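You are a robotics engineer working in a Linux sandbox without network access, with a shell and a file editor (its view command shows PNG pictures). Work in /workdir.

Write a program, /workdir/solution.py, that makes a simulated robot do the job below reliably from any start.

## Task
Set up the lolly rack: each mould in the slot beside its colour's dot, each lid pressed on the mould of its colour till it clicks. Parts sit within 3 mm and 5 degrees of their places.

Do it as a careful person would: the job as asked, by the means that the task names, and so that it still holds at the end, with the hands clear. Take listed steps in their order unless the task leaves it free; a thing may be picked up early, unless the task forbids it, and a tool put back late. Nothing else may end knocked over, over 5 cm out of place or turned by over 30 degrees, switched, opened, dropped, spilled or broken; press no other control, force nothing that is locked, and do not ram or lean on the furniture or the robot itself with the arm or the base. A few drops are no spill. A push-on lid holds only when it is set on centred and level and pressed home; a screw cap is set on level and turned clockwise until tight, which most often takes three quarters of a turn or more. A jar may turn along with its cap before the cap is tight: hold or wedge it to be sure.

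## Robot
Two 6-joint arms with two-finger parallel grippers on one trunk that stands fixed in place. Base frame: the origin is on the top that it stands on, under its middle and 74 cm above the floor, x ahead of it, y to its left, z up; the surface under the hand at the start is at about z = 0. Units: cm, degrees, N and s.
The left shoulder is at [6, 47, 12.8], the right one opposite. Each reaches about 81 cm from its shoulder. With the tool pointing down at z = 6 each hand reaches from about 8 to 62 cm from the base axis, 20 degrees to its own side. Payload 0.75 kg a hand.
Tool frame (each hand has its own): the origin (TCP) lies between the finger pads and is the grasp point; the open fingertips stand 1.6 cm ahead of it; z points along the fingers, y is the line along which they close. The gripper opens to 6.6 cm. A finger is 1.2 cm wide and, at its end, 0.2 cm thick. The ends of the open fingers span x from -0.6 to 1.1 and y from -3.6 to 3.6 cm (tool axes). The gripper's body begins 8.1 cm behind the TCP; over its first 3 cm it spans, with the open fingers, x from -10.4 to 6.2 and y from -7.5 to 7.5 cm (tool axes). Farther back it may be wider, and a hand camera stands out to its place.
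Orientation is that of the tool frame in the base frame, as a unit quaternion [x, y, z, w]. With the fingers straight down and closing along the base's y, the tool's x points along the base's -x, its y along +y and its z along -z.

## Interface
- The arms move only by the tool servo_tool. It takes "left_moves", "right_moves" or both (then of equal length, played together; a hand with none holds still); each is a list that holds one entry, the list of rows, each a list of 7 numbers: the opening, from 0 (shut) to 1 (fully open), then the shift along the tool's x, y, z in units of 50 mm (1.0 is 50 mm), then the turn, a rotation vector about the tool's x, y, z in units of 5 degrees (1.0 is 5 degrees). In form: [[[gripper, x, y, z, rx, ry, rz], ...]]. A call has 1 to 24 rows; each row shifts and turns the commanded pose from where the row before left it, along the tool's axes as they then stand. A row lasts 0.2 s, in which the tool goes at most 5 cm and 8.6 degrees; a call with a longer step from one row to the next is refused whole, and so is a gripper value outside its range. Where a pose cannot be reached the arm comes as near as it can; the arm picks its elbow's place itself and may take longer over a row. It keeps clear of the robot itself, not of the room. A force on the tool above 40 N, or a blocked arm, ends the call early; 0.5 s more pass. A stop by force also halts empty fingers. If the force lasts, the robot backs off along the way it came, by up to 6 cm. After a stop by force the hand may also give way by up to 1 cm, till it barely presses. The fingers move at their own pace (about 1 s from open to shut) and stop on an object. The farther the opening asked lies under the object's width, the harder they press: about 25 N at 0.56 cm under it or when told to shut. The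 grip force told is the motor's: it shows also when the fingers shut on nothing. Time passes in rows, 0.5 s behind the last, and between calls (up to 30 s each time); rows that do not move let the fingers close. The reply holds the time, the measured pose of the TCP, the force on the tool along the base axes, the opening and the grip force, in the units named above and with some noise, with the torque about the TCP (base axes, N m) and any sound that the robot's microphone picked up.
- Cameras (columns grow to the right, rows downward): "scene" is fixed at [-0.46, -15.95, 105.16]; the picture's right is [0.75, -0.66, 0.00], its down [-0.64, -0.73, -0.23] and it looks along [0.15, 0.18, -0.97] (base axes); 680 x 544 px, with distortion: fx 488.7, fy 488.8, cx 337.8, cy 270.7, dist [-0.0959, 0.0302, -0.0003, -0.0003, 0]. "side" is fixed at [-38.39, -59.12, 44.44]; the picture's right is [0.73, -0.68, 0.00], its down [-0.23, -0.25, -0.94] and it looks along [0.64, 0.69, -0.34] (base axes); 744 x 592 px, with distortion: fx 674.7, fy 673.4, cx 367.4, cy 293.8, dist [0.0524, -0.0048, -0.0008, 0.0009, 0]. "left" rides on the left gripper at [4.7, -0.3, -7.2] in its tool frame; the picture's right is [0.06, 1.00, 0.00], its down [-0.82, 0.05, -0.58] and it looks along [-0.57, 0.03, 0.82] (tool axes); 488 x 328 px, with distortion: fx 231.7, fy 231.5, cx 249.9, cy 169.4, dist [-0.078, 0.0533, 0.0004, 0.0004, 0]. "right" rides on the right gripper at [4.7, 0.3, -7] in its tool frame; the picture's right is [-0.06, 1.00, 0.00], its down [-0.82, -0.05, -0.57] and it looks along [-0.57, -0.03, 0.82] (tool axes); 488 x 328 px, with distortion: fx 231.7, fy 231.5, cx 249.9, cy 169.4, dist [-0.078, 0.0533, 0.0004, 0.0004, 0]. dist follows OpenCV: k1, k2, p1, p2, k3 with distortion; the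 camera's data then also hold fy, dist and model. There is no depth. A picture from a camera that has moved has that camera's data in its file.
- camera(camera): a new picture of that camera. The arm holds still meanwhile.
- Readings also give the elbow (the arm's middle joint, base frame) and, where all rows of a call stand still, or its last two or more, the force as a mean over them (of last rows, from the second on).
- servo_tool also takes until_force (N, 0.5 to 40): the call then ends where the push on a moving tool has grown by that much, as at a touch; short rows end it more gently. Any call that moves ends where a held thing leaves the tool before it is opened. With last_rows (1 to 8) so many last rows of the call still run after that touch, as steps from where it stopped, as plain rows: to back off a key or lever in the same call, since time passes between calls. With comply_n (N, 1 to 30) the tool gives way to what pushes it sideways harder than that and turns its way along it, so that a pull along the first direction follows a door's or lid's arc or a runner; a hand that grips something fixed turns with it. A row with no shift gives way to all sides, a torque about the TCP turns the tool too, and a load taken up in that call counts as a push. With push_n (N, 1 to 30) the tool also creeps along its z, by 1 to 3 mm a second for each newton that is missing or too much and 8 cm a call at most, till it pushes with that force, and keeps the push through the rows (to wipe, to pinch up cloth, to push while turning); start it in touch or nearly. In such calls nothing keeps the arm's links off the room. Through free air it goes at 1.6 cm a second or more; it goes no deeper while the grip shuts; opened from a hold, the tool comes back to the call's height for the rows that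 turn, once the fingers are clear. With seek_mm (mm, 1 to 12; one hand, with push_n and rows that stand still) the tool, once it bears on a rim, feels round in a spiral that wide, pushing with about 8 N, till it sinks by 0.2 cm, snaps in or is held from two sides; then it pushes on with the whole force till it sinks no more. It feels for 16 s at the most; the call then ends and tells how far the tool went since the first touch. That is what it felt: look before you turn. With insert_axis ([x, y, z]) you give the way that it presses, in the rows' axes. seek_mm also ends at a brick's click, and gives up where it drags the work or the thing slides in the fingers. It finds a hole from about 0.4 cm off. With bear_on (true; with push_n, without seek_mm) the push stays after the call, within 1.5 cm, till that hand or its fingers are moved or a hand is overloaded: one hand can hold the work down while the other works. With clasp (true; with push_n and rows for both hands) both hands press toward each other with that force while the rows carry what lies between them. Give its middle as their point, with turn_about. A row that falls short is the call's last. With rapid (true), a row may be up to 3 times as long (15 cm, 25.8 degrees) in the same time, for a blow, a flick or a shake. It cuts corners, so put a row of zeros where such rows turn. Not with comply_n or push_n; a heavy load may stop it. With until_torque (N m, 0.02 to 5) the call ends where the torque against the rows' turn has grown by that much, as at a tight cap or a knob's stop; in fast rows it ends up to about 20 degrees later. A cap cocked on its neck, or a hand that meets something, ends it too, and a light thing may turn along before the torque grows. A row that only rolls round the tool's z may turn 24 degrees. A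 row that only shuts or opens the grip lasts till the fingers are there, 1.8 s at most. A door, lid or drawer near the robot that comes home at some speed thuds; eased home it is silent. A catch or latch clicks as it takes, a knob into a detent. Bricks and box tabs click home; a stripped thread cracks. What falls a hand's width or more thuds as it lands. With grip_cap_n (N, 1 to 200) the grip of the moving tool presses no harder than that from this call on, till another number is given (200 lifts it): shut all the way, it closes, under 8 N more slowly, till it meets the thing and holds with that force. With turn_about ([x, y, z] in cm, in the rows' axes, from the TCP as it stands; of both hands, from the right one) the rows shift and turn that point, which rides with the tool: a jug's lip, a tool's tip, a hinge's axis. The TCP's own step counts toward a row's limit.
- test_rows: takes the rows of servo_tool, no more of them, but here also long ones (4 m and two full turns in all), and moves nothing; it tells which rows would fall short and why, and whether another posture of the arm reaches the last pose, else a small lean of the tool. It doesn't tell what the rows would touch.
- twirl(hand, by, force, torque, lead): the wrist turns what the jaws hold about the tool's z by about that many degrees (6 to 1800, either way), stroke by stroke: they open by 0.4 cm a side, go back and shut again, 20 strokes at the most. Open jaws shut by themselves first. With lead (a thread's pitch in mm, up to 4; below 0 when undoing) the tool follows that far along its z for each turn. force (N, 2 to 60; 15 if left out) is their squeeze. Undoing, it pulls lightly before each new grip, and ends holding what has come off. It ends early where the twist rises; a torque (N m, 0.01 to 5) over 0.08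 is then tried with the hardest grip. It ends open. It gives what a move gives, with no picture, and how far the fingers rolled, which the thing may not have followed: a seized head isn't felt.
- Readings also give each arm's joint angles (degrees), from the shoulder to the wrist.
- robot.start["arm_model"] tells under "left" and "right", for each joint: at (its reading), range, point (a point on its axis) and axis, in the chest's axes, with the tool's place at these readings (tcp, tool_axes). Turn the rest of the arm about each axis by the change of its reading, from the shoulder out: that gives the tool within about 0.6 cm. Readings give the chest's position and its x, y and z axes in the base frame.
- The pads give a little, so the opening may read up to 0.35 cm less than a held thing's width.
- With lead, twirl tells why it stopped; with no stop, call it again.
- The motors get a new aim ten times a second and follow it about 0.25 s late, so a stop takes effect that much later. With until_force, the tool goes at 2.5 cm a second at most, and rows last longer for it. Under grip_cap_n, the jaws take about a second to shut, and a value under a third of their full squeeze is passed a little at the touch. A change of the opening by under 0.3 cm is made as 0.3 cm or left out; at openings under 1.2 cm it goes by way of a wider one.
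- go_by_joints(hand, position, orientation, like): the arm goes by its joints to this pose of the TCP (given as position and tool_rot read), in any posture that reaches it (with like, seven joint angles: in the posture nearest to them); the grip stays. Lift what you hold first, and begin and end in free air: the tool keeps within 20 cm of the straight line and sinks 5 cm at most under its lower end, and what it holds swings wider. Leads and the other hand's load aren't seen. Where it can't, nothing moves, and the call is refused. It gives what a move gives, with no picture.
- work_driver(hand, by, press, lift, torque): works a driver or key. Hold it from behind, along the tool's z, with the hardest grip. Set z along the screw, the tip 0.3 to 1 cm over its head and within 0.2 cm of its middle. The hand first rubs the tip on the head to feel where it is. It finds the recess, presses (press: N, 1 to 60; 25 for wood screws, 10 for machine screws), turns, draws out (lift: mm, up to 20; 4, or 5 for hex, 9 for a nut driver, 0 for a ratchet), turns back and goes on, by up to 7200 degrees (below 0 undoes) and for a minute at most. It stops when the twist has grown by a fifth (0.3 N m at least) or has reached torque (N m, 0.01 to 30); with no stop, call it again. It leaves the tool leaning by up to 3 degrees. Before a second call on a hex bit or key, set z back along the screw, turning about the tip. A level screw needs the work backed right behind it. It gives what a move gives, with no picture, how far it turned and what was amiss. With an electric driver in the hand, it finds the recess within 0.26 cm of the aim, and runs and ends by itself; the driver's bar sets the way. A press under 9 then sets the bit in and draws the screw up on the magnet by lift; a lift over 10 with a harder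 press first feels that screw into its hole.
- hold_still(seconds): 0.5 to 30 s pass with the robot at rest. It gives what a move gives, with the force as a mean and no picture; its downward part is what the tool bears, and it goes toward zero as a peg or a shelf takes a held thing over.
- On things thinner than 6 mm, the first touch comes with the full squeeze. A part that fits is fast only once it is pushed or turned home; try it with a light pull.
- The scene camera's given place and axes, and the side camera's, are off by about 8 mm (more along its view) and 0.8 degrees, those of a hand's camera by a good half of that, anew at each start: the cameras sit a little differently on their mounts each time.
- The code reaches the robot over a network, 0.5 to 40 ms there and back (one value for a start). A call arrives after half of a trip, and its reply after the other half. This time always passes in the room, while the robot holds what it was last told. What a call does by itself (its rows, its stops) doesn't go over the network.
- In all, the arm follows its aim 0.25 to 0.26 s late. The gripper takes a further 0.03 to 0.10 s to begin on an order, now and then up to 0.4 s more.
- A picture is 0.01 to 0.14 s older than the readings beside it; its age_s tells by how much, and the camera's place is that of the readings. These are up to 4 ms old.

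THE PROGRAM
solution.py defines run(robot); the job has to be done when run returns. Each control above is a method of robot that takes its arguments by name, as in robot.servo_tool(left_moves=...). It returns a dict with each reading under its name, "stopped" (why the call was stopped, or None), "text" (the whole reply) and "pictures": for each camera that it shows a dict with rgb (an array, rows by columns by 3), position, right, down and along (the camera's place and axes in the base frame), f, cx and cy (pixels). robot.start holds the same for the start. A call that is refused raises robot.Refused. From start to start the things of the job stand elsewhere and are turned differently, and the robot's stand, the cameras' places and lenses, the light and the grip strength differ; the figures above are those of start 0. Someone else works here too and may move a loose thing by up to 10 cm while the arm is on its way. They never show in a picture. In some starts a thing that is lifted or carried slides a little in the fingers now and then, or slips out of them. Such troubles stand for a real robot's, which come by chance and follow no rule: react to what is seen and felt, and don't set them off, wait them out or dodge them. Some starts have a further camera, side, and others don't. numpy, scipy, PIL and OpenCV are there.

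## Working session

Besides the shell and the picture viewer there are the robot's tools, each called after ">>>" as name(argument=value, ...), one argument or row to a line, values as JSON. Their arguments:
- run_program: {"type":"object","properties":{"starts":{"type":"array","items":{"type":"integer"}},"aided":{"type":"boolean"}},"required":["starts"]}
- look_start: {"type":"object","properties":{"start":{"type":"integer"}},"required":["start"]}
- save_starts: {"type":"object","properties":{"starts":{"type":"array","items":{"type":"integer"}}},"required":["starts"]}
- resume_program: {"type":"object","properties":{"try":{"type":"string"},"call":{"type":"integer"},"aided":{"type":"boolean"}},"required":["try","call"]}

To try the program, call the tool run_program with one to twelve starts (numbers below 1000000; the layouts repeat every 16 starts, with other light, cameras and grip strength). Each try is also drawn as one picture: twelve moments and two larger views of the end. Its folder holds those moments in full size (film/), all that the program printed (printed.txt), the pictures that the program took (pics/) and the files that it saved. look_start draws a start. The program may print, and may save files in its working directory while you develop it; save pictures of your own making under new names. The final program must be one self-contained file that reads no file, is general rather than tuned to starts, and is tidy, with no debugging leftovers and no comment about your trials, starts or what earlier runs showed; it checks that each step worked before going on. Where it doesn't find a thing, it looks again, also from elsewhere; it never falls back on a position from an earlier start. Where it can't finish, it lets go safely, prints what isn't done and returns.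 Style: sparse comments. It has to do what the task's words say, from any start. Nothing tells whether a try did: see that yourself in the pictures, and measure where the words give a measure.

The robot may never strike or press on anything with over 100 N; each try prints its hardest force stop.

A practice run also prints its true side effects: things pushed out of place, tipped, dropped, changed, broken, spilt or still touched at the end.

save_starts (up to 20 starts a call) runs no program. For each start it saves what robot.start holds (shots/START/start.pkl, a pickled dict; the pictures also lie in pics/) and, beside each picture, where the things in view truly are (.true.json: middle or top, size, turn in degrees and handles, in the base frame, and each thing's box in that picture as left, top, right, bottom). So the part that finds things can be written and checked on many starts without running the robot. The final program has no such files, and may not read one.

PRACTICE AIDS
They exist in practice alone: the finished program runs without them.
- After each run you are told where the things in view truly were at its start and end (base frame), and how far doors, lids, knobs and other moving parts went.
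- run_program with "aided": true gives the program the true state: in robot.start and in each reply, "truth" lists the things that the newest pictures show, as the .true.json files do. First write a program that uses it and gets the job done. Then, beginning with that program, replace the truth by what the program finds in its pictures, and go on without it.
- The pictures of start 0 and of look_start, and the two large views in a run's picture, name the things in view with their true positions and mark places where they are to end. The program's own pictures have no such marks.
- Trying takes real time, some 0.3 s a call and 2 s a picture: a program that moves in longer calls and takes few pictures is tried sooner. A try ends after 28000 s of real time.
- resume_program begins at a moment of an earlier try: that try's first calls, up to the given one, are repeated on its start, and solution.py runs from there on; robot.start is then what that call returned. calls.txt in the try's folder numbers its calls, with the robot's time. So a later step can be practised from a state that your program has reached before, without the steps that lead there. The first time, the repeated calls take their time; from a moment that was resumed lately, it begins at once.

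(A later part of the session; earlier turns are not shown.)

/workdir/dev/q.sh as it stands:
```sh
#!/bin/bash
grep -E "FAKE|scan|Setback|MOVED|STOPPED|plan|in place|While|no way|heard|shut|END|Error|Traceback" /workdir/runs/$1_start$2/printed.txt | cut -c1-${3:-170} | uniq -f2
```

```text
start 133: the program ran to its end; ended at 945 s after 590 calls; force stops 0; side effects: none; picture: runs/027_start133/film.png
truly, at the start (base frame, cm): lolly rack middle [29.1, -4.2, 4.1], turned 112.0 degrees; red mould middle [29.3, 31.9, 4.4], turned -31.0 degrees; yellow mould middle [36.0, 14.4, 4.4], turned 177.0 degrees; green mould middle [8.3, 10.4, 4.4], turned -130.0 degrees; blue mould middle [26.1, 43.4, 4.4], turned -33.0 degrees; red lid middle [32.1, -23.4, 1.8], turned -63.0 degrees; yellow lid middle [18.1, -23.1, 1.8], turned -66.0 degrees; green lid middle [44.8, -39.9, 1.8], turned 174.0 degrees; blue lid middle [24.9, -45.1, 1.8], turned -120.0 degrees; lid holder middle [27.2, -31.0, 3.4], turned -93.0 degrees; leaflet middle [52.8, -7.4, 13.3], turned -92.0 degrees
truly, at the end (base frame, cm): lolly rack middle [29.0, -4.1, 4.1], turned 112.0 degrees; red mould middle [33.4, -7.2, 5.0], turned -68.0 degrees; yellow mould middle [30.0, 1.3, 5.0], turned 112.0 degrees; green mould middle [27.8, -9.3, 5.0], turned -68.0 degrees; blue mould middle [24.5, -1.0, 5.0], turned -67.0 degrees; red lid middle [33.4, -7.2, 8.9], turned -68.0 degrees; yellow lid middle [30.0, 1.3, 8.9], turned 112.0 degrees; green lid middle [27.8, -9.3, 8.9], turned 112.0 degrees; blue lid middle [24.5, -1.0, 8.9], turned -68.0 degrees; lid holder middle [27.2, -31.0, 3.4], turned -93.0 degrees
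4 -0.01 -0.14]
[590 945s] survey  
The rack is set up.
.........................................................................................................................................................................................................................................................................................................................................................................................................................................................................................................................................................................................................................................................................................................................................................................................................................................................................................................................................................................................................................................................................................................................................................................................................................................................................................................................................................................................................................................................................................................................................................................................................................................................................................................................................................................................................................................................................................................................................................................................................................................................................................................................................................................................................................................................................................................................................................................................................................................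.......................................................
[590 945s] END real 994s cpu 92s setbacks 3

start 134: the program ran to its end; ended at 1018 s after 642 calls; force stops 0; side effects: none; picture: runs/027_start134/film.png
truly, at the start (base frame, cm): lolly rack middle [21.0, -6.9, 4.1], turned 8.0 degrees; red mould middle [34.6, 39.8, 4.4], turned -38.0 degrees; yellow mould middle [46.0, 10.8, 4.4], turned -87.0 degrees; green mould middle [23.0, 10.5, 4.4], turned -61.0 degrees; blue mould middle [33.2, 16.4, 4.4], turned -94.0 degrees; red lid middle [30.2, -35.8, 1.8], turned -101.0 degrees; yellow lid middle [14.3, -20.5, 1.8], turned -49.0 degrees; green lid middle [39.7, -33.6, 1.8], turned -35.0 degrees; blue lid middle [24.7, -19.5, 1.8], turned 49.0 degrees; lid holder middle [27.8, -28.7, 3.4], turned -78.0 degrees; leaflet middle [62.8, -4.5, 13.3], turned -90.0 degrees
truly, at the end (base frame, cm): lolly rack middle [21.0, -6.8, 4.1], turned 8.0 degrees; red mould middle [17.0, -10.3, 5.0], turned -172.0 degrees; yellow mould middle [25.8, -9.0, 5.0], turned -172.0 degrees; green mould middle [16.2, -4.4, 5.0], turned 8.0 degrees; blue mould middle [25.1, -3.2, 5.0], turned 8.0 degrees; red lid middle [17.0, -10.3, 8.9], turned 7.0 degrees; yellow lid middle [25.8, -9.0, 8.9], turned -172.0 degrees; green lid middle [16.2, -4.4, 8.9], turned -171.0 degrees; blue lid middle [25.1, -3.2, 8.9], turned -171.0 degrees; lid holder middle [27.8, -28.7, 3.4], turned -78.0 degrees
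0.05 -0.04]
[642 1018s] survey  
The rack is set up.
...........................................................................................................................................................................................................................................................................................................................................................................................................................................................................................................................................................................................................................................................................................................................................................................................................................................................................................................................................................................................................................................................................................................................................................................................................................................................................................................................................................................................................................................................................................................................................................................................................................................................................................................................................................................................................................................................................................................................................................................................................................................................................................................................................................................................................................................................................................................................................................................................................................................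.....................................................
[642 1018s] END real 1048s cpu 93s setbacks 3

start 135: the program ran to its end; ended at 824 s after 518 calls; force stops 0; side effects: none; picture: runs/027_start135/film.png
truly, at the start (base frame, cm): lolly rack middle [25.5, 6.8, 4.1], turned -102.0 degrees; red mould middle [42.0, 27.6, 4.4], turned -79.0 degrees; yellow mould middle [35.6, 34.0, 4.4], turned -104.0 degrees; green mould middle [30.0, 26.0, 4.4], turned -161.0 degrees; blue mould middle [20.4, 34.4, 4.4], turned -49.0 degrees; red lid middle [42.6, -16.4, 1.8], turned -122.0 degrees; yellow lid middle [22.9, -18.7, 1.8], turned 115.0 degrees; green lid middle [46.5, -7.4, 1.8], turned -120.0 degrees; blue lid middle [30.7, -19.3, 1.8], turned 85.0 degrees; lid holder middle [37.9, -25.9, 3.4], turned -82.0 degrees; leaflet middle [60.3, 8.5, 13.3], turned -82.0 degrees
truly, at the end (base frame, cm): lolly rack middle [25.5, 6.8, 4.1], turned -102.0 degrees; red mould middle [23.5, 11.8, 5.0], turned -102.0 degrees; yellow mould middle [21.5, 3.0, 5.0], turned -102.0 degrees; green mould middle [29.4, 10.5, 5.0], turned 78.0 degrees; blue mould middle [27.4, 1.9, 5.0], turned -102.0 degrees; red lid middle [23.5, 11.8, 8.9], turned 78.0 degrees; yellow lid middle [21.5, 3.0, 8.9], turned 78.0 degrees; green lid middle [29.4, 10.5, 8.9], turned 78.0 degrees; blue lid middle [27.4, 1.9, 8.9], turned 78.0 degrees; lid holder middle [37.9, -25.9, 3.4], turned -82.0 degrees
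4  0.01  0.04]
[518 824s] survey  
The rack is set up.
.........................................................................................................................................................................................................................................................................................................................................................................................................................................................................................................................................................................................................................................................................................................................................................................................................................................................................................................................................................................................................................................................................................................................................................................................................................................................................................................................................................................................................................................................................................................................................................................................................................................................................................................................................................................................................................................................................................................................................................................................................................................................................................................................................................................................................................................................................................................................................................................................................................................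.......................................................
[518 824s] END real 879s cpu 88s setbacks 4

start 136: the program ran to its end; ended at 939 s after 603 calls; force stops 0; side effects: none; picture: runs/027_start136/film.png
truly, at the start (base frame, cm): lolly rack middle [24.1, -10.9, 4.1], turned 175.0 degrees; red mould middle [35.4, 28.2, 4.4], turned -172.0 degrees; yellow mould middle [26.5, 9.2, 4.4], turned 36.0 degrees; green mould middle [15.3, 9.2, 4.4], turned 180.0 degrees; blue mould middle [36.9, 17.0, 4.4], turned -89.0 degrees; red lid middle [38.9, -28.8, 1.8], turned 26.0 degrees; yellow lid middle [26.6, -46.5, 6.6], turned -168.0 degrees; green lid middle [55.2, -42.9, 1.8], turned -25.0 degrees; blue lid middle [33.2, -39.3, 6.7], turned 52.0 degrees; lid holder middle [39.5, -43.6, 3.4], turned -86.0 degrees
truly, at the end (base frame, cm): lolly rack middle [24.0, -10.8, 4.1], turned 174.0 degrees; red mould middle [28.9, -8.4, 5.0], turned 174.0 degrees; yellow mould middle [19.9, -7.5, 5.0], turned 174.0 degrees; green mould middle [28.2, -14.2, 5.0], turned -6.0 degrees; blue mould middle [19.2, -13.5, 5.0], turned -6.0 degrees; red lid middle [28.9, -8.4, 8.9], turned -6.0 degrees; yellow lid middle [19.9, -7.5, 8.9], turned 174.0 degrees; green lid middle [28.2, -14.2, 8.9], turned -6.0 degrees; blue lid middle [19.2, -13.5, 8.9], turned -6.0 degrees; lid holder middle [39.5, -43.7, 3.4], turned -86.0 degrees
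8 -0.    0.06]
[603 939s] survey  
The rack is set up.
.........................................................................................................................................................................................................................................................................................................................................................................................................................................................................................................................................................................................................................................................................................................................................................................................................................................................................................................................................................................................................................................................................................................................................................................................................................................................................................................................................................................................................................................................................................................................................................................................................................................................................................................................................................................................................................................................................................................................................................................................................................................................................................................................................................................................................................................................................................................................................................................................................................................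.......................................................
[603 939s] END real 974s cpu 94s setbacks 3

start 137: the program ran to its end; ended at 959 s after 596 calls; force stops 0; side effects: none; picture: runs/027_start137/film.png
truly, at the start (base frame, cm): lolly rack middle [25.6, 17.6, 4.1], turned -15.0 degrees; red mould middle [52.4, 37.6, 4.4], turned 139.0 degrees; yellow mould middle [26.8, 33.7, 4.4], turned 30.0 degrees; green mould middle [16.1, 31.2, 4.4], turned 140.0 degrees; blue mould middle [32.1, 54.2, 4.4], turned -108.0 degrees; red lid middle [23.9, -7.9, 1.8], turned 26.0 degrees; yellow lid middle [25.1, -35.8, 1.8], turned -90.0 degrees; green lid middle [38.9, -25.0, 6.7], turned -139.0 degrees; blue lid middle [19.0, -20.5, 1.8], turned -89.0 degrees; lid holder middle [26.6, -26.3, 3.4], turned -62.0 degrees
truly, at the end (base frame, cm): lolly rack middle [25.5, 17.4, 4.1], turned -15.0 degrees; red mould middle [20.4, 15.7, 5.0], turned 165.0 degrees; yellow mould middle [29.1, 13.5, 5.0], turned -15.0 degrees; green mould middle [22.0, 21.5, 5.0], turned 165.0 degrees; blue mould middle [30.6, 19.2, 5.0], turned 165.0 degrees; red lid middle [20.4, 15.7, 8.9], turned -14.0 degrees; yellow lid middle [29.1, 13.5, 8.9], turned -14.0 degrees; green lid middle [22.0, 21.5, 8.9], turned -15.0 degrees; blue lid middle [30.6, 19.2, 8.9], turned -15.0 degrees; lid holder middle [26.6, -26.3, 3.4], turned -62.0 degrees
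-0.02 -0.07]
[596 959s] survey  
The rack is set up.
...........................................................................................................................................................................................................................................................................................................................................................................................................................................................................................................................................................................................................................................................................................................................................................................................................................................................................................................................................................................................................................................................................................................................................................................................................................................................................................................................................................................................................................................................................................................................................................................................................................................................................................................................................................................................................................................................................................................................................................................................................................................................................................................................................................................................................................................................................................................................................................................................................................................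.....................................................
[596 959s] END real 1039s cpu 112s setbacks 4

start 138: the program ran to its end; ended at 884 s after 561 calls; force stops 0; side effects: none; picture: runs/027_start138/film.png
truly, at the start (base frame, cm): lolly rack middle [25.4, 2.6, 4.1], turned -30.0 degrees; red mould middle [27.8, 31.8, 4.4], turned -58.0 degrees; yellow mould middle [37.0, 21.7, 4.4], turned -89.0 degrees; green mould middle [28.8, 19.8, 4.4], turned -178.0 degrees; blue mould middle [19.5, 31.2, 4.4], turned -164.0 degrees; red lid middle [39.4, -23.6, 6.6], turned -76.0 degrees; yellow lid middle [16.7, -30.4, 1.8], turned -149.0 degrees; green lid middle [39.5, -36.6, 1.8], turned 51.0 degrees; blue lid middle [32.1, -22.1, 6.7], turned -142.0 degrees; lid holder middle [30.9, -26.7, 3.4], turned -104.0 degrees; leaflet middle [55.2, 15.8, 13.3], turned -96.0 degrees
truly, at the end (base frame, cm): lolly rack middle [25.4, 2.6, 4.1], turned -30.0 degrees; red mould middle [19.9, 2.3, 5.0], turned 149.0 degrees; yellow mould middle [27.6, -2.3, 5.0], turned 150.0 degrees; green mould middle [23.0, 7.5, 5.0], turned 150.0 degrees; blue mould middle [30.7, 2.9, 5.0], turned 150.0 degrees; red lid middle [19.9, 2.3, 8.9], turned -31.0 degrees; yellow lid middle [27.6, -2.3, 8.9], turned 150.0 degrees; green lid middle [23.0, 7.5, 8.9], turned 150.0 degrees; blue lid middle [30.7, 2.9, 8.9], turned 150.0 degrees; lid holder middle [30.9, -26.8, 3.4], turned -105.0 degrees
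  0.03  0.02]
[561 884s] survey  
The rack is set up.
..........................................................................................................................................................................................................................................................................................................................................................................................................................................................................................................................................................................................................................................................................................................................................................................................................................................................................................................................................................................................................................................................................................................................................................................................................................................................................................................................................................................................................................................................................................................................................................................................................................................................................................................................................................................................................................................................................................................................................................................................................................................................................................................................................................................................................................................................................................................................................................................................................................................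......................................................
[561 884s] END real 951s cpu 100s setbacks 4

start 139: the program ran to its end; ended at 842 s after 534 calls; force stops 0; side effects: none; picture: runs/027_start139/film.png
truly, at the start (base frame, cm): lolly rack middle [28.1, 1.9, 4.1], turned -16.0 degrees; red mould middle [41.1, 45.5, 4.4], turned -52.0 degrees; yellow mould middle [48.2, 24.6, 4.4], turned 63.0 degrees; green mould middle [31.1, 19.6, 4.4], turned -173.0 degrees; blue mould middle [23.7, 31.6, 4.4], turned 95.0 degrees; red lid middle [33.5, -19.4, 1.8], turned 138.0 degrees; yellow lid middle [24.7, -17.0, 1.8], turned -85.0 degrees; green lid middle [49.0, -27.5, 1.8], turned 163.0 degrees; blue lid middle [31.3, -32.9, 6.8], turned -90.0 degrees; lid holder middle [34.3, -32.8, 3.4], turned -90.0 degrees; leaflet middle [60.9, -1.7, 13.3], turned -90.0 degrees
truly, at the end (base frame, cm): lolly rack middle [28.6, 2.1, 4.1], turned -14.0 degrees; red mould middle [23.5, 0.2, 5.0], turned -13.0 degrees; yellow mould middle [32.2, -1.8, 5.0], turned -14.0 degrees; green mould middle [24.8, 6.0, 5.0], turned 167.0 degrees; blue mould middle [33.6, 4.0, 5.0], turned 166.0 degrees; red lid middle [23.5, 0.2, 8.9], turned 167.0 degrees; yellow lid middle [32.2, -1.8, 8.9], turned 167.0 degrees; green lid middle [24.8, 6.0, 8.9], turned 168.0 degrees; blue lid middle [33.6, 4.0, 8.9], turned -13.0 degrees; lid holder middle [34.3, -32.8, 3.4], turned -90.0 degrees
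3 -0.02  0.05]
[534 842s] survey  
The rack is set up.
.........................................................................................................................................................................................................................................................................................................................................................................................................................................................................................................................................................................................................................................................................................................................................................................................................................................................................................................................................................................................................................................................................................................................................................................................................................................................................................................................................................................................................................................................................................................................................................................................................................................................................................................................................................................................................................................................................................................................................................................................................................................................................................................................................................................................................................................................................................................................................................................................................................................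.......................................................
[534 842s] END real 881s cpu 85s setbacks 3

start 141: the program ran to its end; ended at 886 s after 577 calls; force stops 0; side effects: none; picture: runs/027_start141/film.png
truly, at the start (base frame, cm): lolly rack middle [18.4, -1.1, 4.1], turned 74.0 degrees; red mould middle [36.7, 39.7, 4.4], turned -38.0 degrees; yellow mould middle [23.6, 25.7, 4.4], turned 145.0 degrees; green mould middle [15.6, 16.8, 4.4], turned 158.0 degrees; blue mould middle [25.2, 34.4, 4.4], turned -109.0 degrees; red lid middle [34.8, -36.3, 1.8], turned -109.0 degrees; yellow lid middle [11.9, -27.7, 1.8], turned -179.0 degrees; green lid middle [45.6, -23.2, 1.8], turned -171.0 degrees; blue lid middle [25.9, -35.3, 1.8], turned 52.0 degrees; lid holder middle [32.3, -27.9, 3.4], turned -104.0 degrees; leaflet middle [51.3, 6.1, 13.3], turned -90.0 degrees
truly, at the end (base frame, cm): lolly rack middle [18.4, -1.1, 4.1], turned 74.0 degrees; red mould middle [20.0, -6.3, 5.0], turned -106.0 degrees; yellow mould middle [22.5, 2.5, 5.0], turned 74.0 degrees; green mould middle [14.3, -4.5, 5.0], turned 74.0 degrees; blue mould middle [16.7, 4.2, 5.0], turned -106.0 degrees; red lid middle [20.0, -6.3, 8.9], turned 75.0 degrees; yellow lid middle [22.5, 2.5, 8.9], turned 74.0 degrees; green lid middle [14.3, -4.5, 8.9], turned -105.0 degrees; blue lid middle [16.7, 4.2, 8.9], turned 74.0 degrees; lid holder middle [32.3, -27.9, 3.4], turned -104.0 degrees
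   0.01 -0.14]
[577 886s] survey  
The rack is set up.
.........................................................................................................................................................................................................................................................................................................................................................................................................................................................................................................................................................................................................................................................................................................................................................................................................................................................................................................................................................................................................................................................................................................................................................................................................................................................................................................................................................................................................................................................................................................................................................................................................................................................................................................................................................................................................................................................................................................................................................................................................................................................................................................................................................................................................................................................................................................................................................................................................................................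.......................................................
[577 886s] END real 941s cpu 85s setbacks 6

start 143: the program ran to its end; ended at 997 s after 617 calls; force stops 0; side effects: none; picture: runs/027_start143/film.png
truly, at the start (base frame, cm): lolly rack middle [25.9, -7.5, 4.1], turned -50.0 degrees; red mould middle [35.5, 29.3, 4.4], turned -78.0 degrees; yellow mould middle [34.7, 8.5, 4.4], turned 170.0 degrees; green mould middle [13.7, 12.4, 4.4], turned -119.0 degrees; blue mould middle [14.4, 32.1, 4.4], turned 69.0 degrees; red lid middle [37.1, -33.5, 1.8], turned 86.0 degrees; yellow lid middle [19.9, -34.6, 1.8], turned -176.0 degrees; green lid middle [47.4, -36.9, 1.8], turned 162.0 degrees; blue lid middle [29.5, -43.0, 6.8], turned -102.0 degrees; leaflet middle [54.0, -2.8, 13.3], turned -97.0 degrees; lid holder middle [32.5, -43.6, 3.4], turned -102.0 degrees
truly, at the end (base frame, cm): lolly rack middle [25.9, -7.5, 4.1], turned -50.0 degrees; red mould middle [20.6, -6.0, 5.0], turned -50.0 degrees; yellow mould middle [26.6, -12.9, 5.0], turned 130.0 degrees; green mould middle [25.2, -2.1, 5.0], turned -50.0 degrees; blue mould middle [31.1, -8.9, 5.0], turned -50.0 degrees; red lid middle [20.6, -6.0, 8.9], turned 131.0 degrees; yellow lid middle [26.6, -12.9, 8.9], turned -50.0 degrees; green lid middle [25.2, -2.1, 8.9], turned 131.0 degrees; blue lid middle [31.1, -8.9, 8.9], turned -50.0 degrees; lid holder middle [32.5, -43.6, 3.4], turned -102.0 degrees
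 -0.01  0.05]
[617 997s] survey  
The rack is set up.
..........................................................................................................................................................................................................................................................................................................................................................................................................................................................................................................................................................................................................................................................................................................................................................................................................................................................................................................................................................................................................................................................................................................................................................................................................................................................................................................................................................................................................................................................................................................................................................................................................................................................................................................................................................................................................................................................................................................................................................................................................................................................................................................................................................................................................................................................................................................................................................................................................................................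......................................................
[617 997s] END real 1042s cpu 99s setbacks 5
```

```bash
cd /workdir; for s in 129 131 132 133 134 135 136 137 138 139 141 143; do echo "== $s"; dev/q.sh 027 $s 125 | grep -E "Setback|MOVED|no way|While|scan False|FAKE (drop|slip|before|rack \[)|None" | grep -v "fake drop\|fake slip"; done
```

```text
== 129
[40 97s] FAKE before take blue mould [6.48 7.   0.  ]
Setback with the blue mould: it was lost from sight.
[67 142s] FAKE drop blue mould at [23.22 15.87 37.35]
[275 489s] FAKE drop blue lid at [ 31.37 -14.77  21.33]
[347 597s]    !!MOVED blue mould [30.5, -1.9, 5.0] -> [30.5, -2.0, 5.5] -13.0 0
[348 598s]    !!MOVED blue mould [30.5, -2.0, 5.5] -> [30.5, -2.0, 5.0] -13.0 0
[500 837s] FAKE slip over the mould red lid
[512 855s] FAKE before inspect red lid [-6.29  7.71  0.  ]
Setback with the red lid: it is not where it was.
== 131
[123 213s] FAKE rack [4.33 8.02 0.  ] 12.226778050218481
Setback with the yellow mould: the rack is not where it was.
[303 481s] FAKE drop yellow lid at [ 21.96 -15.21  16.01]
[328 514s] FAKE drop yellow lid at [ 27.52 -17.76  13.53]
== 132
[368 604s] FAKE drop yellow lid at [ 22.87 -26.26  15.36]
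[415 678s] FAKE drop yellow lid at [25.7   3.05 22.49]
[457 742s] FAKE slip over the mould yellow lid
Setback with the red lid: the rack is not where it was.
== 133
[260 440s] FAKE drop blue lid at [28.79  7.54 23.12]
[444 719s] FAKE before inspect red lid [-2.58  2.49  0.  ]
[483 778s] FAKE rack [ 2.35 -5.73  0.  ] 9.514671983458555
Setback with the red lid: the rack is not where it was.
[521 840s] FAKE drop red lid at [42.27  7.9  27.21]
== 134
[191 318s] FAKE before inspect red mould [ 6.69 -1.9   0.  ]
[265 439s] FAKE drop blue lid at [25.34 15.11 16.4 ]
[352 576s] plan green lid None
There is no way to bring the green lid home for now.
[463 747s] FAKE drop red lid at [ 20.74 -11.42  21.57]
== 135
[160 286s] FAKE drop red mould at [22.83 11.1  19.83]
[173 303s] plan blue lid None
There is no way to bring the blue lid home for now.
[229 396s] FAKE slip over the mould green lid
[296 486s] FAKE drop yellow lid at [ 25.34 -17.4   18.92]
[452 724s] FAKE before inspect blue lid [-0.42  3.95  0.  ]
== 136
[136 247s] FAKE drop green mould at [ 34.19 -28.77  24.53]
[146 259s] plan green mould None
[515 824s] FAKE drop red lid at [29.   -7.94 22.41]
[549 869s] FAKE slip over the mould red lid
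== 137
[57 118s] FAKE drop blue mould at [36.45 44.57 20.16]
[90 175s] FAKE drop blue mould at [21.2   5.47 19.39]
[158 291s] plan green mould None
Setback with the green mould: it is not where it was.
[176 328s] plan green mould None
Setback with the green mould: it is not where it was.
[477 780s]    !!MOVED green mould [22.1, 21.5, 5.0] -> [22.1, 21.6, 5.5] 165.0 2
[478 781s]    !!MOVED green mould [22.1, 21.6, 5.5] -> [22.0, 21.5, 5.0] 165.0 0
[539 873s] FAKE before inspect red lid [4.56 7.13 0.  ]
== 138
[36 83s] FAKE before inspect blue mould [ 7.09 -3.92  0.  ]
[112 207s] FAKE before inspect yellow mould [-8.71  1.05  0.  ]
[119 224s] FAKE before take yellow mould [-3.96  6.95  0.  ]
Setback with the yellow mould: it was lost from sight.
[189 329s] FAKE drop red mould at [25.92 11.38 21.83]
[372 609s] FAKE drop green lid at [22.83  7.77 20.5 ]
[467 746s] FAKE slip over the mould yellow lid
[553 872s]    !!MOVED red mould [19.9, 2.2, 5.0] -> [19.9, 2.3, 5.5] 150.0 1
[554 873s]    !!MOVED red mould [19.9, 2.3, 5.5] -> [19.9, 2.3, 5.0] 149.0 0
== 139
[125 231s] FAKE drop yellow mould at [36.18  3.44 24.88]
[149 269s] FAKE drop yellow mould at [ 34.02 -13.85  14.89]
[150 270s]    !!MOVED red lid [33.5, -19.4, 1.8] -> [33.3, -20.7, 1.8] 160.0 103
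[150 270s]    !!MOVED yellow lid [24.7, -17.0, 1.8] -> [23.4, -17.7, 1.8] -115.0 103
[173 306s]    !!MOVED lolly rack [28.1, 1.9, 4.1] -> [28.6, 2.1, 4.1] -14.0 0
[173 306s]    !!MOVED blue mould [33.2, 3.5, 5.0] -> [33.7, 4.0, 5.0] 166.0 0
Setback with the yellow mould: the rack is not where it was.
[255 433s] FAKE before inspect yellow mould [-3.93  6.77  0.  ]
[341 563s]    !!MOVED blue mould [33.6, 3.9, 5.0] -> [33.7, 4.0, 5.5] 166.0 0
[342 564s]    !!MOVED blue mould [33.7, 4.0, 5.5] -> [33.6, 4.0, 5.0] 166.0 0
[359 588s]    !!MOVED green lid [49.0, -27.5, 1.8] -> [48.9, -27.5, 2.4] 166.0 108
== 141
[88 180s] FAKE drop green mould at [14.14 -4.53 20.23]
[202 349s] FAKE drop blue lid at [ 25.16 -28.97  15.1 ]
Setback with the blue lid: what the right hand holds is not clear.
[406 649s] FAKE slip over the mould yellow lid
[460 723s] FAKE before take red lid [-1.22 -7.29  0.  ]
Setback with the red lid: it was lost from sight.
[537 827s] FAKE rack [ 2.85 -5.59  0.  ] 7.458037959337982
Setback with the red lid: the rack is not where it was.
== 143
[50 105s] FAKE rack [4.23 5.77 0.  ] 5.7336893870162235
Setback with the blue mould: the rack is not where it was.
[57 123s] FAKE drop blue mould at [24.89 52.02 31.92]
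[73 152s] FAKE before take blue mould [-3.73  8.14  0.  ]
Setback with the blue mould: it was lost from sight.
[182 326s] FAKE drop red mould at [20.59 -5.94 19.89]
[390 670s] FAKE slip over the mould green lid
```

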